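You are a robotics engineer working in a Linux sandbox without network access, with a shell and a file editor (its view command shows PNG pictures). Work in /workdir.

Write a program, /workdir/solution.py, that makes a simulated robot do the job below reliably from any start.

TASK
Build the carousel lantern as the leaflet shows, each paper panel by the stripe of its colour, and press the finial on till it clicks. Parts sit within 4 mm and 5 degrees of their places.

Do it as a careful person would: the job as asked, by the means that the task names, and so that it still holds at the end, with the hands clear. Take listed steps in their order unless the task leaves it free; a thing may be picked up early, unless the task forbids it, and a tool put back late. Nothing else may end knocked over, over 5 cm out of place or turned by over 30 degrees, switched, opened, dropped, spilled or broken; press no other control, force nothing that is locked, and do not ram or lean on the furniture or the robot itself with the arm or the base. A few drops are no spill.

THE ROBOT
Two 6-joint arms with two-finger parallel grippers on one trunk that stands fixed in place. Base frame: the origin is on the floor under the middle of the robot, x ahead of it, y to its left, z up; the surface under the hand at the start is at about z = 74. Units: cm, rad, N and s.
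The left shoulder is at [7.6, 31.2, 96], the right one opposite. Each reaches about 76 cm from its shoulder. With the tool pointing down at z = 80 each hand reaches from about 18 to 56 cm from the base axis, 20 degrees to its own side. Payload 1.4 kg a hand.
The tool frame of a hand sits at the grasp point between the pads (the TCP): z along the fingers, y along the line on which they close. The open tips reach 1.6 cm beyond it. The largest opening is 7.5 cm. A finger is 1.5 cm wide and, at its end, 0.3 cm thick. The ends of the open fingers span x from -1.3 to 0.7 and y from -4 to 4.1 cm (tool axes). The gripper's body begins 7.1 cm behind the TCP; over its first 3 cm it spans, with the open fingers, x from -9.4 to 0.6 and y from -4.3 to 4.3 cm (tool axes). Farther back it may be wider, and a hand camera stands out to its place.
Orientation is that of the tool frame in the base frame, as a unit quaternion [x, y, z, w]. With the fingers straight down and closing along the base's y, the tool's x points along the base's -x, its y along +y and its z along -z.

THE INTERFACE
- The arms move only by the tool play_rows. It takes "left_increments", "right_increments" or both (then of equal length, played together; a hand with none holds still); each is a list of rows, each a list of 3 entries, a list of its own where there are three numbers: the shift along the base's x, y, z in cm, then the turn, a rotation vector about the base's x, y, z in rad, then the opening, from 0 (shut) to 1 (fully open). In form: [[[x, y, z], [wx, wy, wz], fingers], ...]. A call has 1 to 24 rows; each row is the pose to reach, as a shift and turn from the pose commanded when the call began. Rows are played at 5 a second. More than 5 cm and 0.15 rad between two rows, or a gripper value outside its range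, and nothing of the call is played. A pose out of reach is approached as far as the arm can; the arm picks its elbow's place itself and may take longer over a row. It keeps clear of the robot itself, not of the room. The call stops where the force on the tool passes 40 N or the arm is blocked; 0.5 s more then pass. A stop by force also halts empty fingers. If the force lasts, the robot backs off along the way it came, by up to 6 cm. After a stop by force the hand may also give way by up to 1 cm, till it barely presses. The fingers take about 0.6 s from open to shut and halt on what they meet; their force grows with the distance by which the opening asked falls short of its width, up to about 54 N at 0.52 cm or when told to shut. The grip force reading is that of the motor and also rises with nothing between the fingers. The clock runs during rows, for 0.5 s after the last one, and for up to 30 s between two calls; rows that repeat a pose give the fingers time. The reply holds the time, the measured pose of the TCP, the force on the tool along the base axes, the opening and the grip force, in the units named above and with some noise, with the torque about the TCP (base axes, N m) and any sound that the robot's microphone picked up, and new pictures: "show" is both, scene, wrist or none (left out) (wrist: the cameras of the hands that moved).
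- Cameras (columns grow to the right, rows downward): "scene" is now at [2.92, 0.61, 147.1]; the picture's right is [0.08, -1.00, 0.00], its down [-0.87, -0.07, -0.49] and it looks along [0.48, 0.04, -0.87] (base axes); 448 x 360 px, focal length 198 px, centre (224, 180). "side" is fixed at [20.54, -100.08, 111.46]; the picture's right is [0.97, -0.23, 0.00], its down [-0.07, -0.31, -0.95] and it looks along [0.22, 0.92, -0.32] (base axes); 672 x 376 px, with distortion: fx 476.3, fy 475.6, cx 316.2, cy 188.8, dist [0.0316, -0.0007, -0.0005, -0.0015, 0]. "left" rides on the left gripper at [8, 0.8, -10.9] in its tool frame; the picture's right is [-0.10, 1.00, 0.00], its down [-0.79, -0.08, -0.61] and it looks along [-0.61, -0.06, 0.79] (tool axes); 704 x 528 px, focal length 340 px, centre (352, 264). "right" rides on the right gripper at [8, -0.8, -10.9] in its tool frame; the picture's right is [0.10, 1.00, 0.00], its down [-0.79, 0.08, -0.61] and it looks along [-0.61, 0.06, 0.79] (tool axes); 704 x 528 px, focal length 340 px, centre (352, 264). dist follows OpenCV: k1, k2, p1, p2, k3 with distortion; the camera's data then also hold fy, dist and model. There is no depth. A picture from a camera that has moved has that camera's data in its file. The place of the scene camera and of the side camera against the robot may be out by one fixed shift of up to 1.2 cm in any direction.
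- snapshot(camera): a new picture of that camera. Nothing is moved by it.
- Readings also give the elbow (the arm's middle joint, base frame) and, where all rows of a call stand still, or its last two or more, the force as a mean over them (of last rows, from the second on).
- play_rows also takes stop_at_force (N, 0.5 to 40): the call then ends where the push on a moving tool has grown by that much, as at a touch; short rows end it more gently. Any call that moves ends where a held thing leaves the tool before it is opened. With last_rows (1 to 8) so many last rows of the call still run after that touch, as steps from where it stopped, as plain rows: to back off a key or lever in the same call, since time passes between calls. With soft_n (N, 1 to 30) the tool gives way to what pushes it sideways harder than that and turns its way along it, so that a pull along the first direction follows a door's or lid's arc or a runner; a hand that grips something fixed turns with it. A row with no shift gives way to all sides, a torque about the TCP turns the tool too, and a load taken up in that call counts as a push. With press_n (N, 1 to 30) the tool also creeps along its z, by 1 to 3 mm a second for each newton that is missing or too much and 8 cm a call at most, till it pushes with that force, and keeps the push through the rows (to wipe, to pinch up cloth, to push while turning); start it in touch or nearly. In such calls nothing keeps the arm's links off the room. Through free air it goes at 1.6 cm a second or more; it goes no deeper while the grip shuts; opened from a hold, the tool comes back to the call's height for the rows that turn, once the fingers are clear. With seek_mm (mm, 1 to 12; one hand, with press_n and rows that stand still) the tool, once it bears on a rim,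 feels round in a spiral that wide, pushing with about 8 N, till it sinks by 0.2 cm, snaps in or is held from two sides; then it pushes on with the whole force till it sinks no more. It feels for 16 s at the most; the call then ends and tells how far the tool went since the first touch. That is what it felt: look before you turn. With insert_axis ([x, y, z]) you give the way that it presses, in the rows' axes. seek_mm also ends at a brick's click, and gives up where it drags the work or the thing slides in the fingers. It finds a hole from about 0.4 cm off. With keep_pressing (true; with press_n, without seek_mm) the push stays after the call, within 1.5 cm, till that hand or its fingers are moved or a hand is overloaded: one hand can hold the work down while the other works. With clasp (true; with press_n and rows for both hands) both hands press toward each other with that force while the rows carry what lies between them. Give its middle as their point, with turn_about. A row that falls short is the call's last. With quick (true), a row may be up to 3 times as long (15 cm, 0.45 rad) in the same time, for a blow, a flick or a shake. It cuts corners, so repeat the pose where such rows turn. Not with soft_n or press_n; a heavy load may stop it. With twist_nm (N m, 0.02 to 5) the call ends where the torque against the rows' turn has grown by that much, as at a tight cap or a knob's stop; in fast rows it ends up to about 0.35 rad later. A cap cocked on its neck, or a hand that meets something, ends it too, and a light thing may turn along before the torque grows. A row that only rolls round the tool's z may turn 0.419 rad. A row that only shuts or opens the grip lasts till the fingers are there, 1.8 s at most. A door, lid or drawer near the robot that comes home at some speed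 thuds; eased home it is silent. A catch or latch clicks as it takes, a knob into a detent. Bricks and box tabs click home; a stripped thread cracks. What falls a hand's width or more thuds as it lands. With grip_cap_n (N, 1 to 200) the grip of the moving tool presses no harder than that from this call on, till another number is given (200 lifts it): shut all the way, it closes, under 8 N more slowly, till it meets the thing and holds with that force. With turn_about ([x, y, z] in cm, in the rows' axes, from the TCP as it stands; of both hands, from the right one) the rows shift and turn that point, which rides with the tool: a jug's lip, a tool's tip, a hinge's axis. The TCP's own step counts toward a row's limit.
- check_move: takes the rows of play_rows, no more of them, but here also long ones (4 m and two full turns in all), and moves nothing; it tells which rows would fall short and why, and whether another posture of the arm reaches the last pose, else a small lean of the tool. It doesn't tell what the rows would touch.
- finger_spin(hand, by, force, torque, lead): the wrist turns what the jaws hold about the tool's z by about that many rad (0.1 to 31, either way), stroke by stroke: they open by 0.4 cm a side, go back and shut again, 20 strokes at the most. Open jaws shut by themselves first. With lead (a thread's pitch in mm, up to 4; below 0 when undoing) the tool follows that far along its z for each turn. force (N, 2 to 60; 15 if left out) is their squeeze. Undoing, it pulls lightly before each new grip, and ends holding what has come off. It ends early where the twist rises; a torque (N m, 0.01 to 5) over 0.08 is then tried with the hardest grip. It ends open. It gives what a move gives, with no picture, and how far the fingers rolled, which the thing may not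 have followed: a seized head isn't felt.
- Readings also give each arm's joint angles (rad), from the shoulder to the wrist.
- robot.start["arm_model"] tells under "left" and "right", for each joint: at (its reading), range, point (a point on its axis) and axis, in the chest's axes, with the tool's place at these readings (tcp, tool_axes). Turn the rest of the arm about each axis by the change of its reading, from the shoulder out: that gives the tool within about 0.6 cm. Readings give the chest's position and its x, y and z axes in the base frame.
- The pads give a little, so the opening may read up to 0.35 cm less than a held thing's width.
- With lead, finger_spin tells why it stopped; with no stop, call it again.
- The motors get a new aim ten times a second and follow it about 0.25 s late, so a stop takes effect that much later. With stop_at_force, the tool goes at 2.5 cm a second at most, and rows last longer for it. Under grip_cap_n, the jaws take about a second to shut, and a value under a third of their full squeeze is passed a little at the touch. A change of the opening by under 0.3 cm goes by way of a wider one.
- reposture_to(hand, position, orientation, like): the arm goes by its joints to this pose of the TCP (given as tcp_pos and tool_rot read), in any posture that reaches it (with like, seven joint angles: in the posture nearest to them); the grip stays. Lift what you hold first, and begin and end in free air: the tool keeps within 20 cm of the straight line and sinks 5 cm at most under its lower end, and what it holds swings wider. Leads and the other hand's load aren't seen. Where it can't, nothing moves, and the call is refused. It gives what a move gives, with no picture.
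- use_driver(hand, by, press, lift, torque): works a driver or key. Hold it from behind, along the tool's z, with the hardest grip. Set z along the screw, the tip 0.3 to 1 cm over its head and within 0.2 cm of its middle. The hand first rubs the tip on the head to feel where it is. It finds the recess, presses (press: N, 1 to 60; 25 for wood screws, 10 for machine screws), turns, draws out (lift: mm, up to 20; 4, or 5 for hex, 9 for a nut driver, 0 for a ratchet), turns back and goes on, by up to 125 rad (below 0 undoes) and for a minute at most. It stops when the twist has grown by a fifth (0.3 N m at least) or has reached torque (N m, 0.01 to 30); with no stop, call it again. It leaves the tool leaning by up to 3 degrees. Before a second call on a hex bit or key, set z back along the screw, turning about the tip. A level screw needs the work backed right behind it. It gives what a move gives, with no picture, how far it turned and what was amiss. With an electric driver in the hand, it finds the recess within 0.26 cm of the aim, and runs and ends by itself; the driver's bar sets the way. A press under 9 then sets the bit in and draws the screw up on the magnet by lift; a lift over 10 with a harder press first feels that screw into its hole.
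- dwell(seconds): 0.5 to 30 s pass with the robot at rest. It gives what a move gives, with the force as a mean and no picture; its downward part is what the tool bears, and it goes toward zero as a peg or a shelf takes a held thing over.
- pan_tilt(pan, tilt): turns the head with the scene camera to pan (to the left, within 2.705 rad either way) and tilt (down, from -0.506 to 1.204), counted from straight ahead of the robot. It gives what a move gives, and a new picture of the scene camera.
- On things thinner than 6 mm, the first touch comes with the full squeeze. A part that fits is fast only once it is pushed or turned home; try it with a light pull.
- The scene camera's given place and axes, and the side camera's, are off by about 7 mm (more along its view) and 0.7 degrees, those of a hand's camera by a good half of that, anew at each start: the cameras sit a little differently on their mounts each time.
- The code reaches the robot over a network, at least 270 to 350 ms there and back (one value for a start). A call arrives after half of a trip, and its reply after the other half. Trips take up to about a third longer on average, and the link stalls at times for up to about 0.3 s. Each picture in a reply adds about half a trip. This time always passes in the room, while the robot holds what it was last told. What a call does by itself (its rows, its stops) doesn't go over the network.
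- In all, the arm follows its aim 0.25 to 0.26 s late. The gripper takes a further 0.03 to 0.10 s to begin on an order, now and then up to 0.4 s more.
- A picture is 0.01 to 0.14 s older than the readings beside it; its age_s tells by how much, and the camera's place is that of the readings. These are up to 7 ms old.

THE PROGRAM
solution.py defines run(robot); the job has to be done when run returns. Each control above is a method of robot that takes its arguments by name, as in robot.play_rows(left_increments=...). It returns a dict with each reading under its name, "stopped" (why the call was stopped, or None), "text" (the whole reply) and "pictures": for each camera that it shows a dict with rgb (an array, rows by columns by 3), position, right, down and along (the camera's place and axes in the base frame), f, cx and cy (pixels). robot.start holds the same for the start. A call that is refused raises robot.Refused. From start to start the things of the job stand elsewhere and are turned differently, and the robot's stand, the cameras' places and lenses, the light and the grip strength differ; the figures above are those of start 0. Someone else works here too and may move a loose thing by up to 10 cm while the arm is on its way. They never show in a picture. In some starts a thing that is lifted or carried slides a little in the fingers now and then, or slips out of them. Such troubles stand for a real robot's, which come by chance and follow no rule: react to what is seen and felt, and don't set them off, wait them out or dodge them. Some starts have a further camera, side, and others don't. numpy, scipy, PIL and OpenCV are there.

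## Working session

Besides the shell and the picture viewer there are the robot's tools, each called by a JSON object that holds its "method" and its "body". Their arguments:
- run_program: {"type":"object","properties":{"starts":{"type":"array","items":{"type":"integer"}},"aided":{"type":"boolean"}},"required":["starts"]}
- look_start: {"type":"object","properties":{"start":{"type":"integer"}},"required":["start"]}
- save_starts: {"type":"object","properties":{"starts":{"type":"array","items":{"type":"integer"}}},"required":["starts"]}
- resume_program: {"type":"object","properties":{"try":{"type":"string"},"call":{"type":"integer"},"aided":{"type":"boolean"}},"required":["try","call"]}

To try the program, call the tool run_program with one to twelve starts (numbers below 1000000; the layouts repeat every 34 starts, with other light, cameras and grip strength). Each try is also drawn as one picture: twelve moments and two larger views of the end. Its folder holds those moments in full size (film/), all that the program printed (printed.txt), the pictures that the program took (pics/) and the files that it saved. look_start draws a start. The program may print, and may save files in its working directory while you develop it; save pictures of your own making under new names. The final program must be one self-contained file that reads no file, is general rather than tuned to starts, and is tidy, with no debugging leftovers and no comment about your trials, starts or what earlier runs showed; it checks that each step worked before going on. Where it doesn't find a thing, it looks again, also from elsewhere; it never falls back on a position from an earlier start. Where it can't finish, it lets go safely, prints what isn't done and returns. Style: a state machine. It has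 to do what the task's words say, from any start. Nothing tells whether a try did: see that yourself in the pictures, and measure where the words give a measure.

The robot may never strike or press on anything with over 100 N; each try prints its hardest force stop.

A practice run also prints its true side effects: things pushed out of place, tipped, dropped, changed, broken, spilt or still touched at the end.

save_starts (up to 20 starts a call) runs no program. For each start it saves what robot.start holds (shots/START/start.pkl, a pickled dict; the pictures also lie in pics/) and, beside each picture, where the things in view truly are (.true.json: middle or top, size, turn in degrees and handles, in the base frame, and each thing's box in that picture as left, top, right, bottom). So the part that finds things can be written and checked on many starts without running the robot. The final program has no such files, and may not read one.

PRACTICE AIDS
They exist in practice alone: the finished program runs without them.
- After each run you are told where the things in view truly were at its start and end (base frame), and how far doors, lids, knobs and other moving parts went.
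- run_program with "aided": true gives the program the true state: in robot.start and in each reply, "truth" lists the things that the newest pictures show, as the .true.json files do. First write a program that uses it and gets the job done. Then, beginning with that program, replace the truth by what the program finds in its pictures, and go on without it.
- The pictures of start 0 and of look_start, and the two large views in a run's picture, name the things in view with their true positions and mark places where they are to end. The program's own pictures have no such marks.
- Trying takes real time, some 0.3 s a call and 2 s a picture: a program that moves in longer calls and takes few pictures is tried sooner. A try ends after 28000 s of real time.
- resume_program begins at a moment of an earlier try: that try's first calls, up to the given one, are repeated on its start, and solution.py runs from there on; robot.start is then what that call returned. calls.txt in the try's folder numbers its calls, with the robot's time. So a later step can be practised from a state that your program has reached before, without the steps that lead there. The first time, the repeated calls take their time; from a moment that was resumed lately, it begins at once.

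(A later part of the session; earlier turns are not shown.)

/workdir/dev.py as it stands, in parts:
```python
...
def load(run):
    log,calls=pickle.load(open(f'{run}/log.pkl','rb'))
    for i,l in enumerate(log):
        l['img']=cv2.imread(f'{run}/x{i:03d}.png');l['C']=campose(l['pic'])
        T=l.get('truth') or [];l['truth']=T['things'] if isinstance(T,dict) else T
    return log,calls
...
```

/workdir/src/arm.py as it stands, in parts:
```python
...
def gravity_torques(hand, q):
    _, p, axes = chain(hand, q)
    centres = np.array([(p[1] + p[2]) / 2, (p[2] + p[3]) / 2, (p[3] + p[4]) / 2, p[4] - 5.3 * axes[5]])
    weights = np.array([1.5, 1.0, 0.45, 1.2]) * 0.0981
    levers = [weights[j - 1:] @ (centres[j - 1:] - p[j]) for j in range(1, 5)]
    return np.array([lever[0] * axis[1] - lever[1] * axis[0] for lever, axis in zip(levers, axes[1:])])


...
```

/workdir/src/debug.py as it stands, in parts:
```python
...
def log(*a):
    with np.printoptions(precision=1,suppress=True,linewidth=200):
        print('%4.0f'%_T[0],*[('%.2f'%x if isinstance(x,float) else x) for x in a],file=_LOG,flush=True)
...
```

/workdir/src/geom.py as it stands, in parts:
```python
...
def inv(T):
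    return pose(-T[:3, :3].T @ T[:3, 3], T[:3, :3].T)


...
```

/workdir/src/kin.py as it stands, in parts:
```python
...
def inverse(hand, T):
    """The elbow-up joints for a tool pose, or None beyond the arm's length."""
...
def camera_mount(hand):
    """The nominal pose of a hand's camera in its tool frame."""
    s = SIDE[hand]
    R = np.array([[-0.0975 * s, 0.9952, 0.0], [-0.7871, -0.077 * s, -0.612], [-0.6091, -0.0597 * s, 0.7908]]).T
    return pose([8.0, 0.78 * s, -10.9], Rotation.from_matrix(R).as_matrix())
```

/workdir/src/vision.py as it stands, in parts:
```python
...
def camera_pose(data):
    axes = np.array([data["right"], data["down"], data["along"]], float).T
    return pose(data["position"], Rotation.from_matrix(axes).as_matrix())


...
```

```bash
cd /workdir; cat > t13.py <<'E'
exec(open('off.py').read())
for run in ('008_start0','008_start2'):
    lg,calls=pickle.load(open(f'runs/{run}/log.pkl','rb'));h='right';S=np.array([1,1,-1,1,1,1]);q0=inverse(h,lg[0]['cmd'][h]);print(run,q0,gravity_torques(h,q0))
    for l in lg[::1]:
        C=camera_pose(l['pic']);q=inverse(h,C@inv(camera_mount(h)));a=inverse(h,l['cmd'][h])
        print(l['tag'][:4].ljust(4),'%4.0f'%((a-q0)[0]*1e3),'|',' '.join('%6.1f'%x for x in (q-q0)*S*1e3),' | aim-read',' '.join('%5.1f'%x for x in (a-q)*S*1e3))
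E
python t13.py
```

```text
008_start0 [ 0.493  0.265  1.955  0.538 -0.021 -0.052] [7.81  5.502 0.62  0.012]
0       0 |    6.8  -16.9    8.8   14.3    5.5  -10.1  | aim-read  -6.8  16.9  -8.8 -14.3  -5.5  10.1
step    5 |    7.3  -11.5    8.3   10.5    7.2   -3.4  | aim-read  -2.3  16.5  -3.3  -5.5  -2.2   8.4
step   10 |    9.4  -10.7    8.1   10.5    7.9    3.7  | aim-read   0.6  20.7   1.9  -0.5   2.1   6.3
step   15 |   12.1    0.7    8.9   12.7    8.6    8.3  | aim-read   2.9  14.3   6.1   2.3   6.4   6.7
step   20 |   13.3    4.1    8.6   13.1   11.8   16.2  | aim-read   6.7  15.9  11.4   6.9   8.2   3.8
step   25 |   18.9    7.0   10.5   15.7   12.7   19.2  | aim-read   6.1  18.0  14.5   9.3  12.3   5.8
step   30 |   25.6    9.9   10.8   16.2   13.6   20.3  | aim-read   4.4  20.1  19.2  13.8  16.4   9.7
step   35 |   27.8   19.8   23.1   27.2   26.7   26.0  | aim-read   7.2  15.2  11.9   7.8   8.3   9.0
step   37 |   28.2   20.4   22.7   27.5   30.7   33.7  | aim-read   8.8  16.6  14.3   9.5   6.3   3.3
step   39 |   30.8   20.7   24.1   28.2   30.9   33.8  | aim-read   8.2  18.3  14.9  10.8   8.1   5.2
step   41 |   34.3   22.5   25.2   30.3   31.0   32.5  | aim-read   6.7  18.5  15.8  10.7  10.0   8.5
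step   43 |   36.6   27.0   28.4   33.9   30.9   32.5  | aim-read   6.4  16.0  14.6   9.1  12.1  10.5
step   45 |   36.6   29.4   34.4   41.1   34.1   39.8  | aim-read   8.4  15.6  10.6   3.9  10.9   5.2
step   47 |   41.6   31.5   33.6   40.1   34.0   39.4  | aim-read   5.4  15.5  13.4   6.9  13.0   7.6
step   49 |   43.6   34.8   40.5   46.5   34.0   39.6  | aim-read   5.4  14.2   8.5   2.5  15.0   9.4
step   45 |   42.7   34.0   40.5   46.9   36.8   39.7  | aim-read   2.3  11.0   4.5  -1.9   8.2   5.3
step   41 |   42.0   33.9   40.7   47.2   35.1   39.4  | aim-read  -1.0   7.1   0.3  -6.2   5.9   1.6
step   37 |   40.0   34.1   40.4   47.2   34.6   39.2  | aim-read  -3.0   2.9  -3.4 -10.2   2.4  -2.2
step   33 |   37.9   34.0   43.0   46.8   33.9   39.1  | aim-read  -4.9  -1.0 -10.0 -13.8  -0.9  -6.1
step   29 |   36.7   32.2   40.3   42.5   33.1   39.0  | aim-read  -7.7  -3.2 -11.3 -13.5  -4.1 -10.0
step   25 |   32.3   33.2   38.2   37.9   32.9   34.1  | aim-read  -7.3  -8.2 -13.2 -12.9  -7.9  -9.1
step   21 |   25.9   33.3   37.1   37.9   32.8   30.3  | aim-read  -4.9 -12.3 -16.1 -16.9 -11.8  -9.3
step   17 |   23.2   31.9   30.8   33.5   30.0   24.5  | aim-read  -6.2 -14.9 -13.8 -16.5 -13.0  -7.5
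step   13 |   21.1   30.7   21.5   22.3   24.7   20.4  | aim-read  -8.1 -17.7  -8.5  -9.3 -11.7  -7.4
step    9 |   18.2   29.6   17.2   19.5   19.6   17.3  | aim-read  -9.2 -20.6  -8.2 -10.5 -10.6  -8.3
step    5 |   15.1   29.2   17.4   20.2   14.1   14.3  | aim-read -10.1 -24.2 -12.4 -15.2  -9.1  -9.3
step    1 |    6.7   25.3   16.2   18.7   14.4   12.7  | aim-read  -5.7 -24.3 -15.2 -17.7 -13.4 -11.7
step   -1 |    6.3   23.8   14.4   14.8   10.4    4.3  | aim-read  -7.3 -24.8 -15.4 -15.8 -11.4  -5.3
step   -3 |    3.7   22.9   14.4   15.8    7.6    5.2  | aim-read  -6.7 -25.9 -17.4 -18.8 -10.6  -8.2
step   -5 |    2.3   22.5   13.9   15.7    7.5    5.5  | aim-read  -7.3 -27.5 -18.9 -20.7 -12.5 -10.5
step   -7 |   -2.0   18.2    9.1   12.3    1.6   -0.8  | aim-read  -5.0 -25.2 -16.1 -19.3  -8.6  -6.2
step   -9 |   -3.0   16.3    7.6    9.4    1.1   -1.6  | aim-read  -6.0 -25.3 -16.6 -18.4 -10.1  -7.4
step  -11 |   -4.7   15.7    5.4    8.0   -1.6   -0.5  | aim-read  -6.3 -26.7 -16.4 -19.0  -9.4 -10.5
step  -13 |   -7.1   10.7    0.5    5.4   -0.8   -1.4  | aim-read  -5.9 -23.7 -13.5 -18.4 -12.2 -11.6
step  -15 |   -8.3    4.5   -7.0   -0.8   -5.7   -8.0  | aim-read  -6.7 -19.5  -8.0 -14.2  -9.3  -7.0
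step  -17 |   -9.0    4.8   -6.7   -1.8   -8.0   -7.6  | aim-read  -8.0 -21.8 -10.3 -15.2  -9.0  -9.4
step  -13 |   -9.1    4.6   -7.3   -2.4   -6.6   -7.5  | aim-read  -3.9 -17.6  -5.7 -10.6  -6.4  -5.5
step   -9 |   -9.1    4.2   -7.3   -2.3   -5.7   -7.0  | aim-read   0.1 -13.2  -1.7  -6.7  -3.3  -2.0
step   -5 |   -8.2    5.1   -8.0   -3.5   -4.3   -6.3  | aim-read   3.2 -10.1   3.0  -1.5  -0.7   1.3
step   -1 |   -5.3    4.4   -7.5   -2.7   -3.5   -3.8  | aim-read   4.3  -5.4   6.5   1.7   2.5   2.8
step    3 |   -3.2    5.4   -6.6   -2.8   -2.8   -4.4  | aim-read   6.2  -2.4   9.6   5.8   5.8   7.4
step    7 |   -1.3    4.9   -7.5   -3.9    0.9    0.0  | aim-read   8.3   2.1  14.5  10.9   6.1   7.0
step   11 |    7.5    6.4    1.8    8.3    0.5    0.5  | aim-read   3.5   4.6   9.2   2.7  10.5  10.5
step   15 |    8.0    6.7    1.4    7.2    7.8    7.2  | aim-read   7.0   8.3  13.6   7.8   7.2   7.8
step   19 |   14.1    7.3    1.6    7.0    7.6   11.0  | aim-read   4.9  11.7  17.4  12.0  11.4   8.0
step   23 |   18.7    9.9   11.1   16.9    9.4   14.9  | aim-read   4.3  13.1  11.9   6.1  13.6   8.1
step   27 |   19.1   10.4   12.5   17.2   19.7   19.2  | aim-read   7.9  16.6  14.5   9.8   7.3   7.8
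step   31 |   24.3   13.1   12.7   18.5   21.6   21.7  | aim-read   6.7  17.9  18.3  12.5   9.4   9.3
step   35 |   28.7   20.4   18.3   21.5   23.5   24.9  | aim-read   6.3  14.6  16.7  13.5  11.5  10.1
step   39 |   34.3   20.5   21.6   30.2   26.2   28.7  | aim-read   4.7  18.5  17.4   8.8  12.8  10.3
jump  -10 |   -8.0   14.5   -2.7   -1.7    2.4    1.3  | aim-read  -2.0 -24.5  -7.3  -8.3 -12.4 -11.3
jump   35 |   29.0   16.8   18.2   25.7   26.7   26.6  | aim-read   6.0  18.2  16.8   9.3   8.3   8.4
jump  -10 |   -6.8   10.0   -1.3    3.0    3.8    0.3  | aim-read  -3.2 -20.0  -8.7 -13.0 -13.8 -10.3
jump   35 |   34.6   14.5   13.5   21.4   21.8   23.3  | aim-read   0.4  20.5  21.5  13.6  13.2  11.7
008_start2 [ 0.7    0.422  1.737  0.611 -0.098 -0.245] [9.211 5.603 0.601 0.057]
0       0 |   -2.5  -16.2   10.8   17.7   13.7   -6.6  | aim-read   2.5  16.2 -10.8 -17.7 -13.7   6.6
step    5 |    0.5  -15.8   10.4   10.7   13.7   -1.6  | aim-read   4.5  20.8  -5.4  -5.7  -8.7   6.6
step   10 |    9.1  -12.2   10.8   11.5   13.4    0.4  | aim-read   0.9  22.2  -0.8  -1.5  -3.4   9.6
step   15 |    9.1   -4.5   10.4   11.2   16.1    7.2  | aim-read   5.9  19.5   4.6   3.8  -1.1   7.8
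step   20 |   15.7   -0.5   10.7   11.7   16.4   13.8  | aim-read   4.3  20.5   9.3   8.3   3.6   6.2
step   25 |   23.8    4.8   10.3   10.9   16.5   18.7  | aim-read   1.2  20.2  14.7  14.1   8.5   6.3
step   30 |   25.3   12.0   11.8   15.4   20.7   19.5  | aim-read   4.7  18.0  18.2  14.6   9.3  10.5
step   35 |   31.4   14.7   14.7   18.6   22.5   27.9  | aim-read   3.6  20.3  20.3  16.4  12.5   7.1
step   37 |   34.9   18.7   18.4   21.3   22.7   28.3  | aim-read   2.1  18.3  18.6  15.7  14.3   8.7
step   39 |   36.7   19.9   19.4   26.9   27.6   28.4  | aim-read   2.3  19.1  19.6  12.1  11.4  10.6
step   41 |   38.0   25.6   29.4   35.8   28.5   29.9  | aim-read   3.0  15.4  11.6   5.2  12.5  11.1
step   43 |   38.0   26.4   29.0   35.3   36.5   38.6  | aim-read   5.0  16.6  14.0   7.7   6.5   4.4
step   45 |   39.0   26.8   29.7   35.4   36.6   38.6  | aim-read   6.0  18.2  15.3   9.6   8.4   6.4
step   47 |   42.9   32.7   34.0   38.9   36.4   38.6  | aim-read   4.1  14.3  13.0   8.1  10.6   8.4
step   49 |   44.4   32.1   34.9   39.6   43.7   46.3  | aim-read   4.6  16.9  14.1   9.4   5.3   2.7
step   45 |   45.0   32.4   35.6   39.8   41.8   45.7  | aim-read   0.0  12.6   9.4   5.2   3.2  -0.7
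step   41 |   43.6   32.0   35.7   39.7   41.1   44.9  | aim-read  -2.6   9.0   5.3   1.3  -0.1  -3.9
step   37 |   41.0   31.8   34.4   38.7   41.2   44.5  | aim-read  -4.0   5.2   2.6  -1.7  -4.2  -7.5
step   33 |   37.7   32.2   35.9   39.8   41.0   43.6  | aim-read  -4.7   0.8  -2.9  -6.8  -8.0 -10.6
step   29 |   35.7   32.2   35.3   38.7   39.2   36.0  | aim-read  -6.7  -3.2  -6.3  -9.7 -10.2  -7.0
step   25 |   32.8   31.1   34.4   36.8   32.7   30.2  | aim-read  -7.8  -6.1  -9.4 -11.8  -7.7  -5.2
step   21 |   26.0   31.2   34.3   36.7   28.4   30.1  | aim-read  -5.0 -10.2 -13.3 -15.7  -7.4  -9.1
step   17 |   22.2   30.7   25.5   25.7   28.6   30.1  | aim-read  -5.2 -13.7  -8.5  -8.7 -11.6 -13.1
step   13 |   18.2   30.5   24.5   24.8   27.6   23.8  | aim-read  -5.2 -17.5 -11.5 -11.8 -14.6 -10.8
step    9 |   15.7   30.4   18.9   17.5   22.2   19.2  | aim-read  -6.7 -21.4  -9.9  -8.5 -13.2 -10.2
step    5 |   12.2   29.3   18.6   17.9   17.3   15.1  | aim-read  -7.2 -24.3 -13.6 -12.9 -12.3 -10.1
step    1 |    8.8   29.9   19.0   17.7   11.5   11.5  | aim-read  -7.8 -28.9 -18.0 -16.7 -10.5 -10.5
step   -1 |    3.7   26.3   11.6   11.0   11.6    6.3  | aim-read  -4.7 -27.3 -12.6 -12.0 -12.6  -7.3
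step   -3 |    3.3   25.2   12.4   11.6    7.9    5.5  | aim-read  -6.3 -28.2 -15.4 -14.6 -10.9  -8.5
step   -5 |   -1.7   25.8   12.3   11.1    7.9    6.1  | aim-read  -3.3 -30.8 -17.3 -16.1 -12.9 -11.1
step   -7 |   -2.7   21.0    8.3    8.2    4.6    4.6  | aim-read  -4.3 -28.0 -15.3 -15.2 -11.6 -11.6
step   -9 |   -5.0   18.7    1.6    1.9    4.2    4.5  | aim-read  -4.0 -27.7 -10.6 -10.9 -13.2 -13.5
step  -11 |   -8.5   17.8    1.0    1.5    3.5   -2.4  | aim-read  -2.5 -28.8 -12.0 -12.5 -14.5  -8.6
step  -13 |   -7.8   15.9    1.5    0.7   -6.2   -4.0  | aim-read  -5.2 -28.9 -14.5 -13.7  -6.8  -9.0
step  -15 |   -8.4   14.3   -0.1   -1.6   -5.9   -5.9  | aim-read  -6.6 -29.3 -14.9 -13.4  -9.1  -9.1
step  -17 |  -12.1   12.4   -0.9   -2.0   -6.0   -5.6  | aim-read  -4.9 -29.4 -16.1 -15.0 -11.0 -11.4
step  -13 |  -11.1   11.9   -2.6   -2.6   -6.2   -6.7  | aim-read  -1.9 -24.9 -10.4 -10.4  -6.8  -6.3
step   -9 |   -7.8   12.6   -1.7   -2.0   -5.7   -6.3  | aim-read  -1.2 -21.6  -7.3  -7.0  -3.3  -2.7
step   -5 |   -6.4   11.9   -2.0   -1.5   -4.7   -5.8  | aim-read   1.4 -16.9  -3.0  -3.5  -0.3   0.8
step   -1 |   -4.7   13.0   -1.7   -2.5   -3.9   -3.7  | aim-read   3.7 -14.0   0.7   1.5   2.9   2.7
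step    3 |   -3.6   11.8   -2.6   -2.5   -2.4   -2.9  | aim-read   6.6  -8.8   5.6   5.5   5.4   5.9
step    7 |    1.4   12.4   -1.8   -2.5   -0.5    1.6  | aim-read   5.6  -5.4   8.8   9.5   7.5   5.4
step   11 |    9.3   13.0   -0.6   -1.7    4.9    5.6  | aim-read   1.7  -2.0  11.6  12.7   6.1   5.4
step   15 |   11.9   12.7   -0.4    3.8    5.6    5.8  | aim-read   3.1   2.3  15.4  11.2   9.4   9.2
step   19 |   15.1   12.8    4.8   10.0    6.9   12.6  | aim-read   3.9   6.2  14.2   9.0  12.1   6.4
step   23 |   22.1   13.5    6.8   10.4    7.2   16.4  | aim-read   0.9   9.5  16.2  12.6  15.8   6.6
step   27 |   23.6   13.3   11.7   15.1   14.3   22.2  | aim-read   3.4  13.7  15.3  11.9  12.7   4.8
step   31 |   26.8   14.5   12.1   14.0   21.8   26.8  | aim-read   4.2  16.5  18.9  17.0   9.2   4.2
step   35 |   34.8   17.4   17.5   20.2   22.0   26.5  | aim-read   0.2  17.6  17.5  14.8  13.0   8.5
step   39 |   35.1   27.3   28.8   32.4   30.0   33.7  | aim-read   3.9  11.7  10.2   6.6   9.0   5.3
jump  -10 |  -10.3   16.8   -0.4    2.6    2.6   -0.4  | aim-read   0.3 -26.8  -9.6 -12.6 -12.6  -9.6
jump   35 |   36.2   20.5   17.1   17.5   24.1   27.5  | aim-read  -1.2  14.5  17.9  17.5  10.9   7.5
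jump  -10 |   -7.6   18.5    5.1    6.5    1.9   -1.0  | aim-read  -2.4 -28.5 -15.1 -16.5 -11.9  -9.0
jump   35 |   35.3   20.7   20.7   22.3   24.3   26.5  | aim-read  -0.3  14.3  14.3  12.7  10.7   8.5
```

```bash
cd /workdir; ls; wc -l src/*.py; cat mk.sh
```

```text
__pycache__
an10.py
an5.pkl
an5.py
an6.py
an7.py
an8.py
an9.py
arm1.pkl
ba.py
cams9.pkl
cams9b.pkl
chk.py
dev.py
dry.py
fitarm.py
fitarm2.py
fitarm3.py
fitbase.py
gridv.py
kin0.py
log.txt
mk.sh
mos.py
off.py
ortho.py
pics
plot.py
reach1.py
runs
shots
solution.py
src
start0
t1.py
t10.py
t11.py
t12.py
t13.py
t2.py
t3.py
t4.py
t5.py
t6.py
t7.py
t8.py
t9.py
tri0.py
tt.py
v
viz.py
   313 src/arm.py
    37 src/debug.py
    17 src/ex1.py
    31 src/ex2.py
    22 src/ex3.py
    15 src/ex4.py
    18 src/ex5.py
    67 src/ex6.py
    76 src/ex7.py
    49 src/explore_lib.py
   122 src/geom.py
    94 src/kin.py
   297 src/parts.py
   185 src/plan.py
   319 src/shapes.py
   191 src/skills.py
    18 src/truth.py
   265 src/vision.py
   140 src/world.py
  2276 total
#!/bin/sh
cd /workdir; cat src/geom.py src/kin.py src/shapes.py src/world.py src/vision.py src/arm.py src/plan.py src/parts.py src/skills.py $(for m in "$@"; do echo src/$m.py; done) > solution.py; python -m py_compile solution.py
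```

```bash
cd /workdir; cat src/geom.py src/kin.py src/shapes.py
```

```text
import itertools
import math

import cv2
import numpy as np
from scipy.spatial import cKDTree
from scipy.spatial.distance import cdist
from scipy.spatial.transform import Rotation

UP = np.array([0.0, 0.0, 1.0])
TABLE_Z = 74.0
QUARTER = math.pi / 2
DEGREE = math.pi / 180
RANDOM = np.random.default_rng(1)


# ---------------------------------------------------------------- poses

def rot(vector):
    return cv2.Rodrigues(np.asarray(vector, float))[0]


def rotvec(R):
    axis = 0.5 * np.array([R[2, 1] - R[1, 2], R[0, 2] - R[2, 0], R[1, 0] - R[0, 1]])
    sine, cosine = math.sqrt(axis @ axis), 0.5 * (R[0, 0] + R[1, 1] + R[2, 2] - 1.0)
    if cosine < -0.9:
        return Rotation.from_matrix(R).as_rotvec()
    return axis * (math.atan2(sine, cosine) / sine if sine > 1e-9 else 1.0)


def rot_x(turn):
    return rot([turn, 0.0, 0.0])


def rot_y(turn):
    return rot([0.0, turn, 0.0])


def rot_z(turn):
    return rot([0.0, 0.0, turn])


def pose(position=(0, 0, 0), turn=None):
    out = np.eye(4)
    out[:3, 3] = position
    if turn is not None:
        out[:3, :3] = turn
    return out


def inv(T):
    return pose(-T[:3, :3].T @ T[:3, 3], T[:3, :3].T)


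def apply(T, points):
    return np.asarray(points, float) @ T[:3, :3].T + T[:3, 3]


def shifted(T, shift):
    return pose(T[:3, 3] + np.asarray(shift, float), T[:3, :3])


def hat(v):
    return np.array([[0.0, -v[2], v[1]], [v[2], 0.0, -v[0]], [-v[1], v[0], 0.0]])


def sweep(turn):
    W = hat(turn)
    return np.eye(3) + W / 2 + W @ W / 6


def screw(twist):
    """The pose that a small twist (shift, turn) leads to."""
    return pose(sweep(twist[3:]) @ twist[:3], rot(twist[3:]))


def unscrew(T):
    turn = rotvec(T[:3, :3])
    return np.concatenate([np.linalg.solve(sweep(turn), T[:3, 3]), turn])


def adjoint(T):
    out = np.zeros((6, 6))
    out[:3, :3] = out[3:, 3:] = T[:3, :3]
    out[:3, 3:] = hat(T[:3, 3]) @ T[:3, :3]
    return out


def between(A, B, share):
    """The pose so far along the straight way from A to B."""
    return pose(A[:3, 3] + share * (B[:3, 3] - A[:3, 3]),
                rot(share * rotvec(B[:3, :3] @ A[:3, :3].T)) @ A[:3, :3])


def distance(A, B):
    return float(np.linalg.norm(A[:3, 3] - B[:3, 3]))


def angle(A, B):
    return float(np.linalg.norm(rotvec(B[:3, :3] @ A[:3, :3].T)))


def unit(v):
    v = np.asarray(v, float)
    return v / max(np.linalg.norm(v), 1e-12)


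def wrap(turn, period=2 * math.pi):
    return (turn + period / 2) % period - period / 2


def yaw_of(T):
    return math.atan2(T[1, 0] - T[0, 1], T[0, 0] + T[1, 1])


def tilt_of(T):
    return math.acos(min(1.0, max(-1.0, T[2, 2])))


def down(yaw=0.0, pitch=0.0, roll=0.0):
    """Tool axes with the fingers down; pitch leans them away from the camera's side."""
    return rot_z(yaw) @ rot_y(-pitch) @ rot_x(roll) @ np.diag([-1.0, 1.0, -1.0])


# ---------------------------------------------------------------- arm kinematics
# Joints, alike for both arms: heading, shoulder, elbow, wrist pitch, wrist swing, roll.

HANDS = ("left", "right")
SIDE = {"left": 1.0, "right": -1.0}
UPPER_ARM, FOREARM, FOREARM_BEND = 26.4, math.hypot(24.5, 6.0), math.atan2(6.0, 24.5)
WRIST_LINK = 7.395
TCP_FROM_WRIST = np.array([4.4, 0.0, 16.63])
JOINT_LOW = np.array([-2.5, -1.535, 0.24, -1.535, -1.535, -2.059])
JOINT_HIGH = np.array([2.5, 2.059, 3.054, 1.535, 1.535, 2.059])
FLIP = np.diag([-1.0, 1.0, -1.0])


def other(hand):
    return "left" if hand == "right" else "right"


def shoulder(hand):
    return np.array([6.0, 30.0 * SIDE[hand], 96.0])


def joints_from_reading(hand, angles):
    s = SIDE[hand]
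    return np.array([-s * angles[0], angles[1], angles[3], angles[4],
                     s * (angles[5] - math.pi / 2), s * angles[6]])


def chain(hand, q):
    """The tool's pose, and a point on and the direction of each joint's axis."""
    ch, sh = math.cos(q[0]), math.sin(q[0])
    ahead, across = np.array([ch, sh, 0.0]), np.array([-sh, ch, 0.0])
    p0 = shoulder(hand)
    p1 = p0 + 2.0 * ahead
    p2 = p1 + UPPER_ARM * (math.sin(q[1]) * ahead + math.cos(q[1]) * UP)
    a = q[1] + q[2] - FOREARM_BEND
    p3 = p2 + FOREARM * (math.sin(a) * ahead + math.cos(a) * UP)
    a = q[1] + q[2] + q[3] - math.pi
    swing_axis = math.cos(a) * ahead - math.sin(a) * UP
    link = math.sin(a) * ahead + math.cos(a) * UP
    p4 = p3 - WRIST_LINK * link
    c, s = math.cos(q[4]), math.sin(q[4])
    side, back = c * across + s * link, c * link - s * across
    c, s = math.cos(q[5]), math.sin(q[5])
    R = np.array([-c * swing_axis - s * side, c * side - s * swing_axis, -back]).T
    return (pose(p4 + R @ TCP_FROM_WRIST, R), np.array([p0, p1, p2, p3, p4, p4]),
            np.array([UP, across, across, across, swing_axis, back]))


def forward(hand, q):
    return chain(hand, q)[0]


def jacobian(hand, q):
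    T, points, axes = chain(hand, q)
    return np.vstack([np.cross(axes, T[:3, 3] - points).T, axes.T])


def inverse(hand, T):
    """The elbow-up joints for a tool pose, or None beyond the arm's length."""
    R = T[:3, :3]
    w = T[:3, 3] - R @ TCP_FROM_WRIST - shoulder(hand)
    heading = math.atan2(w[1], w[0])
    ch, sh = math.cos(heading), math.sin(heading)
    M = np.array([[ch, sh, 0.0], [-sh, ch, 0.0], [0.0, 0.0, 1.0]]) @ R @ FLIP
    pitch = math.atan2(M[0, 2], M[2, 2])
    swing = -math.asin(min(1.0, max(-1.0, M[1, 2])))
    roll = math.atan2(M[1, 0], M[1, 1])
    r = math.hypot(w[0], w[1]) - 2.0 + WRIST_LINK * math.sin(pitch)
    z = w[2] + WRIST_LINK * math.cos(pitch)
    c = (r * r + z * z - UPPER_ARM ** 2 - FOREARM ** 2) / (2 * UPPER_ARM * FOREARM)
    if abs(c) >= 1.0:
        return None
    bend = math.acos(c)
    lift = math.atan2(r, z) - math.atan2(FOREARM * math.sin(bend), UPPER_ARM + FOREARM * c)
    elbow = bend + FOREARM_BEND
    return np.array([heading, lift, elbow, wrap(pitch + math.pi - lift - elbow), swing, roll])


def joint_margin(q):
    """How far (rad) the nearest joint is from its end; negative when out of reach."""
    if q is None:
        return -1.0
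    room = np.minimum(q - JOINT_LOW, JOINT_HIGH - q)
    room[2] = min(0.5 * (q[2] - JOINT_LOW[2] - 0.15), JOINT_HIGH[2] - q[2])
    return float(room.min())


def camera_mount(hand):
    """The nominal pose of a hand's camera in its tool frame."""
    s = SIDE[hand]
    R = np.array([[-0.0975 * s, 0.9952, 0.0], [-0.7871, -0.077 * s, -0.612], [-0.6091, -0.0597 * s, 0.7908]]).T
    return pose([8.0, 0.78 * s, -10.9], Rotation.from_matrix(R).as_matrix())


# ---------------------------------------------------------------- what the things look like

# Hue and its half width (degrees), then the ranges of saturation and of brightness.
TONES = {
    "any": (0, 360, 0.0, 1.0, 0.0, 1.0),
    "lacquer": (3, 16, 0.33, 1.0, 0.10, 0.70),
    "red": (358, 13, 0.45, 1.0, 0.52, 1.0),
    "green": (132, 28, 0.33, 1.0, 0.20, 1.0),
    "blue": (222, 18, 0.42, 1.0, 0.25, 1.0),
    "yellow": (49, 9, 0.58, 1.0, 0.55, 1.0),
    "gold": (45, 11, 0.62, 1.0, 0.18, 1.0),
    "bamboo": (41, 14, 0.16, 0.72, 0.25, 1.0),
    "white": (0, 360, 0.0, 0.14, 0.88, 1.0),
    "paper": (0, 360, 0.0, 0.16, 0.58, 1.0),
    "slate": (165, 50, 0.05, 0.33, 0.15, 0.62),
}
TONE_NAMES = list(TONES)
TONE_TABLE = np.array(list(TONES.values()), np.float32)
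EDGE_STEP, FINE_STEP = 0.22, 0.14


class Shape:
    """Solids that block and hide, edges to measure, and coloured spots to search by."""

    def __init__(self):
        self.turn = np.eye(3)
        self.solids, self.lines, self.rounds, self.spots = [], [], [], []

    def quarters(self):
        """What is added in the loop over this is repeated on all four sides."""
        for k in range(4):
            self.turn = rot_z(k * QUARTER).round()
            yield k
        self.turn = np.eye(3)

    def box(self, low, high, is_round=False):
        low, high = np.array(low, float), np.array(high, float)
        self.solids.append([*self.turn @ (low + high) / 2, *abs(self.turn @ (high - low)) / 2, is_round])

    def drum(self, radius, bottom, top, at=(0, 0)):
        self.box((at[0] - radius, at[1] - radius, bottom), (at[0] + radius, at[1] + radius, top), True)

    def edge(self, points, tangents, inward, tone):
        columns = [np.broadcast_to(v, points.shape) @ self.turn.T for v in (points, tangents, inward)]
        marks = np.tile([TONE_NAMES.index(tone), len(self.lines)], (len(points), 1))
        self.lines.append(np.hstack(columns + [marks]))

    def line(self, a, b, inward, tone):
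        a, b = np.array(a, float), np.array(b, float)
        count = max(1, min(40, int((np.linalg.norm(b - a) - 0.2) / EDGE_STEP)))
        shares = (np.arange(count)[:, None] + 1.0) / (count + 1.0)
        self.edge(a + shares * (b - a), (b - a) / (count + 1.0), np.array(inward, float), tone)

    def ring(self, radius, z, tone, at=(0, 0), inward=1.0, rise=0.0):
        count = max(10, min(72, int(2 * math.pi * radius / EDGE_STEP)))
        turns = np.arange(count) * 2 * math.pi / count
        out = np.stack([np.cos(turns), np.sin(turns), 0 * turns], 1)
        self.edge(radius * out + [*at, z], np.cross(UP, out) * 2 * math.pi * radius / count,
                  rise * UP - inward * out, tone)

    def outline(self, corners, tone, inward=1.0):
        corners = np.array(corners, float)
        for a, b in zip(corners, np.roll(corners, -1, 0)):
            self.line(a, b, inward * unit(corners.mean(0) - (a + b) / 2), tone)

    def square(self, x0, x1, y0, y1, z, tone, inward=1.0):
        self.outline([(x0, y0, z), (x1, y0, z), (x1, y1, z), (x0, y1, z)], tone, inward)

    def block(self, low, high, tone):
        self.box(low, high)
        ends = np.array([low, high], float)
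        for axis in range(3):
            for i, j in itertools.product((0, 1), repeat=2):
                a = ends[np.roll([0, i, j], axis), [0, 1, 2]]
                b = ends[np.roll([1, i, j], axis), [0, 1, 2]]
                self.line(a, b, np.sign(ends.mean(0) - (a + b) / 2), tone)

    def turned(self, profile, tone, at=(0, 0)):
        """A round piece, by the (radius, z) corners of its profile from below."""
        self.rounds.append((np.array(profile, float), TONE_NAMES.index(tone), np.array([*at, 0.0])))
        for (r0, z0), (r1, z1) in zip(profile, profile[1:]):
            if z1 > z0:
                self.drum(min(r0, r1), z0, z1, at)

    def patch(self, xs, ys, zs, tone, weight=1.0):
        points = np.array(list(itertools.product(xs, ys, zs)), float) @ self.turn.T
        self.spots += [[*p, TONE_NAMES.index(tone), weight] for p in points]

    def halo(self, radius, z, tone, weight=1.0, count=10):
        for turn in np.arange(count) * 2 * math.pi / count:
            self.patch([radius * math.cos(turn)], [radius * math.sin(turn)], [z], tone, weight)

    def done(self):
        self.solids = np.array(self.solids, float)
        self.spots = np.array(self.spots, float).reshape(-1, 5)
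        self.lines = np.vstack(self.lines) if self.lines else np.zeros((0, 11))
        return self

    def edges(self, eye):
        """Rows of point, tangent, inward, tone and edge number, with the round pieces' outlines."""
        rows = [self.lines]
        number = self.lines[-1, 10] if len(self.lines) else 0
        for profile, tone, at in self.rounds:
            for side in (-1, 1):
                number += 1
                for part in silhouette(profile, eye - at, side):
                    rows.append(np.hstack([part[:, :3] + at, part[:, 3:], np.tile([tone, number], (len(part), 1))]))
        return np.vstack(rows)


def silhouette(profile, eye, side):
    """The lines and arcs where one side of a round piece turns away from the eye: point, tangent, inward."""
    bearing, apart = math.atan2(eye[1], eye[0]), max(math.hypot(eye[0], eye[1]), 1e-6)
    rise = np.diff(profile, axis=0)
    cosines = (profile[:-1, 0] + rise[:, 0] * (eye[2] - profile[:-1, 1]) / np.maximum(rise[:, 1], 1e-9)) / apart
    limits = np.arccos(np.clip(cosines, -1.0, 1.0))
    normals = rise[:, ::-1] * [1.0, -1.0] / np.linalg.norm(rise, axis=1)[:, None]
    for k, (radius, z) in enumerate(profile[:-1]):
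        if abs(cosines[k]) < 0.95:
            out = rot_z(bearing + side * limits[k])[:, 0]
            count = max(1, int(np.linalg.norm(rise[k]) / FINE_STEP))
            step = (rise[k, 0] * out + rise[k, 1] * UP) / count
            points = radius * out + z * UP + (np.arange(count)[:, None] + 0.5) * step
            yield np.hstack([points, np.tile([*step, *-out], (count, 1))])
        count = int(abs(limits[k] - limits[k - 1]) * radius / FINE_STEP + 0.5)
        if k > 0 and count and normals[k] @ rise[k - 1] > 0:
            step = (limits[k] - limits[k - 1]) / count
            turns = bearing + side * (limits[k - 1] + (np.arange(count) + 0.5) * step)
            out = np.stack([np.cos(turns), np.sin(turns), 0 * turns], 1)
            normal = normals[k] + normals[k - 1]
            yield np.hstack([radius * out + z * UP, np.cross(UP, out) * radius * step,
                             -normal[0] * out - normal[1] * UP])


STRIPES = ("green", "blue", "red", "yellow")      # round the base, from its +x side to the left
RACK_ORDER = ("green", "red", "blue", "yellow")
RACK_SLOTS = (-8.7, -2.9, 2.9, 8.7)
BASE_TOP = 76.8
BOARD_TOP = 74.8
SOCKET = 7.0
WELL = 3.6
WELL_DEPTH = 0.5
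POST_HEIGHT = 13.0
TENON = 2.0
SPINDLE_HEIGHT = 9.1
PANEL_HALF, PANEL_HEIGHT = 6.55, 12.8
FRAME_THICKNESS = 0.8
BAR_Y, PANEL_Y = -4.0, 8.5
SPINDLE_AT, PEG_AT, PEG_HEIGHT = (8.7, -11.5), (4.5, 10.5), 5.8


def base_shape():
    s = Shape()
    s.box((-9.6, -9.6, -2.8), (9.6, 9.6, 0))
    s.box((-10, -10, -2.8), (10, 10, -2.3))
    for k in s.quarters():
        s.line((9.59, -9.59, 0), (9.59, 9.59, 0), (-1, 0, 0), "lacquer")
        s.square(SOCKET - 0.63, SOCKET + 0.63, SOCKET - 0.63, SOCKET + 0.63, 0, "lacquer", -1)
        s.square(7.7, 9.1, -4.5, 4.5, 0.05, STRIPES[k])
        s.patch([8.4], np.linspace(-3.9, 3.9, 7), [0], STRIPES[k], 1.5)
        s.patch([8.6], [-8.6, -6, 6], [0], "lacquer", 0.7)
        s.patch([6.3], [-4, 0, 4], [0], "lacquer", 0.7)
        s.patch([11.3], [-8, -4, 0, 4, 8], [-2.8], "lacquer", -0.5)
    for y in (-WELL, WELL):
        s.ring(1.9, 0, "lacquer", (0, y), -1)
    s.ring(0.43, 0, "lacquer", (0, 0), -1)
    return s.done()


def board_shape():
    s = Shape()
    s.block((-12.5, -16.5, -0.8), (12.5, 16.5, 0), "bamboo")
    for y in (-16.5, 16.0):
        s.block((-12.5, y, 0), (12.5, y + 0.5, 0.32), "bamboo")
    return s


def rack_shape():
    s = board_shape()
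    s.block((-10.7, BAR_Y - 1.6, 0), (10.7, BAR_Y + 1.6, TENON), "bamboo")
    s.block((SPINDLE_AT[0] - 1.2, SPINDLE_AT[1] - 1.2, 0), (SPINDLE_AT[0] + 1.2, SPINDLE_AT[1] + 1.2, TENON), "bamboo")
    s.patch(np.linspace(-11, 11, 6), [-15, -11, -8], [0], "bamboo", 0.5)
    s.patch([-11.5], [-3, 2, 7, 12, 15], [0], "bamboo", 0.5)
    s.patch([-14], np.linspace(-15, 15, 7), [-0.8], "bamboo", -0.5)
    s.patch(np.linspace(-11, 11, 6), [-18], [-0.8], "bamboo", -0.5)
    for x, y, side in itertools.product(RACK_SLOTS, (PANEL_Y - 4.5, PANEL_Y + 4.5), (-0.56, 0.56)):
        s.block((x + side - 0.25, y - 0.8, 0), (x + side + 0.25, y + 0.8, 2.5), "bamboo")
    return s.done()


def tray_shape():
    s = board_shape()
    for y in (-11.5, -1.5):
        s.block((-9, y - 0.5, 0), (9, y + 0.5, 0.9), "bamboo")
    s.turned([(0.3, 0), (0.3, PEG_HEIGHT), (0, PEG_HEIGHT)], "bamboo", PEG_AT)
    s.patch(np.linspace(-11, 11, 6), np.linspace(-15, 15, 7), [0], "bamboo", 0.5)
    s.patch([-14, 14], np.linspace(-15, 15, 7), [-0.8], "bamboo", -0.7)
    s.patch(np.linspace(-11, 11, 6), [-18, 18], [-0.8], "bamboo", -0.7)
    return s.done()


def post_shape():
    """Grooved on its +x and -y faces; the origin is on the shoulder above the tenon."""
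    s = Shape()
    s.block((-0.9, -0.9, 0), (0.9, 0.9, POST_HEIGHT), "bamboo")
    for side in (-1, 1):
        s.line((0.9, 0.25 * side, 0), (0.9, 0.25 * side, POST_HEIGHT), (0, side, 0), "bamboo")
        s.line((0.25 * side, -0.9, 0), (0.25 * side, -0.9, POST_HEIGHT), (side, 0, 0), "bamboo")
    s.block((-0.6, -0.6, -TENON), (0.6, 0.6, 0), "bamboo")
    s.turned([(0.35, POST_HEIGHT), (0.35, POST_HEIGHT + 0.85), (0.13, POST_HEIGHT + 1.3)], "bamboo")
    s.patch([0], [0], np.linspace(1, 12, 8), "bamboo")
    return s.done()


def panel_shape(colour):
    """It faces along x; the origin is in the middle of its lower edge."""
    s = Shape()
    s.block((-0.17, -PANEL_HALF, 0), (0.17, PANEL_HALF, PANEL_HEIGHT), "bamboo")
    for x in (-0.17, 0.17):
        s.outline([(x, -5.76, 0.82), (x, 5.76, 0.82), (x, 5.76, 12.0), (x, -5.76, 12.0)], colour)
    s.patch([0], [-5.1, -3.9, 3.9, 5.1], [1.4, 2.6, 10.2, 11.4], colour)
    return s.done()


def spindle_shape():
    s = Shape()
    s.turned([(0, -TENON), (0.4, -TENON), (0.4, 0), (0.8, 0), (0.8, 2.95), (0.3, 3.55), (0.3, 8.87),
              (0.17, SPINDLE_HEIGHT), (0, SPINDLE_HEIGHT)], "bamboo")
    s.patch([0], [0], np.linspace(0.5, 8.5, 8), "bamboo")
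    return s.done()


def light_shape():
    s = Shape()
    s.turned([(0, 0), (1.8, 0), (1.8, 1.57)], "any")
    s.ring(1.8, 1.57, "white")
    s.halo(0.5, 1.57, "white", count=4)
    s.halo(1.2, 1.57, "white", count=8)
    s.halo(3.2, 1.0, "white", -1.0, 12)
    return s.done()


def carousel_shape():
    """The origin is where it bears on the spindle, level with the ring's upper rim."""
    s = Shape()
    s.drum(4.45, -0.5, -0.2)
    s.ring(4.7, 0, "red", rise=-1.0)
    s.ring(4.5, 0, "red", inward=-1.0)
    s.turned([(0, -0.6), (4.7, -0.6), (4.7, 0)], "red")
    s.solids.pop()
    s.turned([(0.7, 0), (0.7, 1.95), (0.47, 2.2), (0, 2.2)], "bamboo")
    s.halo(4.6, -0.1, "red", 1.0, 16)
    s.halo(3.0, -0.2, "gold", 0.7, 16)
    s.halo(6.2, -0.2, "red", -0.4, 12)
    return s.done()


def frame_shape():
    """The origin is in the middle of its underside."""
    s, top = Shape(), FRAME_THICKNESS
    for _ in s.quarters():
        s.box((5.9, -8.4, 0), (8.4, 8.4, top))
        s.box((0, -0.9, 0), (5.9, 0.9, top))
        for z, rise in ((0, 1), (top, -1)):
            s.line((8.4, -8.4, z), (8.4, 8.4, z), (-1, 0, rise), "lacquer")
            s.square(0.9, 5.9, 0.9, 5.9, z, "lacquer", -1)
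            s.ring(0.43, z, "lacquer", (SOCKET, SOCKET), -1)
        s.patch([7.2], [-7.8, -5, -2.5, 0, 2.5, 5], [top], "lacquer")
        s.patch([2.2, 4.2], [0], [top], "lacquer")
        s.patch([2.6, 4.2], [2.6, 4.2], [top], "lacquer", -0.7)
        s.patch([10], [-7, -2.5, 2.5, 7], [0.4], "lacquer", -0.7)
    s.turned([(0.39, top), (0.39, top + 0.85), (0.29, top + 1.0), (0, top + 1.0)], "bamboo")
    return s.done()


def finial_shape():
    s = Shape()
    s.turned([(0, 0), (1.0, 0), (1.0, 1.1), (1.36, 1.6), (1.4, 2.05), (1.34, 2.45), (0.19, 4.0), (0, 4.0)], "gold")
    s.halo(0.7, 2.2, "gold", count=6)
    s.patch([0], [0], [0.6, 1.4, 3.2], "gold")
    s.halo(3.0, 1.6, "gold", -0.7, 12)
    return s.done()


def table_shape():
    """The table, by the middle of its top, with the wall and the shelf at its left end."""
    s = Shape()
    s.box((-40, -60, -10), (40, 60, 0))
    s.box((-33, 60.5, -10), (60, 70, 80))
    s.box((2, 46, 21), (60, 61, 70))
    for side in (-1, 1):
        s.line((40 * side, -54, 0), (40 * side, 54, 0), (-side, 0, 0), "slate")
        s.line((-34, 60 * side, 0), (34, 60 * side, 0), (0, -side, 0), "slate")
        for inset, weight in ((2.0, 1.0), (-2.0, -1.0)):
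            s.patch([side * (40 - inset)], np.linspace(-54, 54, 15), [0], "slate", weight)
            s.patch(np.linspace(-34, 34, 15), [side * (60 - inset)], [0], "slate", weight)
    return s.done()


def leaflet_shape():
    """The sheet on its stand, by the middle of its lower edge; its z runs up the sheet."""
    s = Shape()
    s.box((0, -21, 0), (1, 21, 31))
    s.outline([(0, -21, 0), (0, 21, 0), (0, 21, 31), (0, -21, 31)], "paper")
    for inset, weight in ((1.0, 1.0), (-1.5, -1.0)):
        s.patch([0], np.linspace(-19, 19, 12), [inset, 31 - inset], "paper", weight)
        s.patch([0], [inset - 21, 21 - inset], np.linspace(2, 29, 9), "paper", weight)
    return s.done()


def trunk_shape():
    s = Shape()
    s.box((-9, -46, 80), (16, 46, 86.6))
    s.box((-3, -3, 86), (3, 3, 150))
    for y in (-30, 30):
        s.drum(4.5, 86, 100, (6, y))
    return s.done()
```

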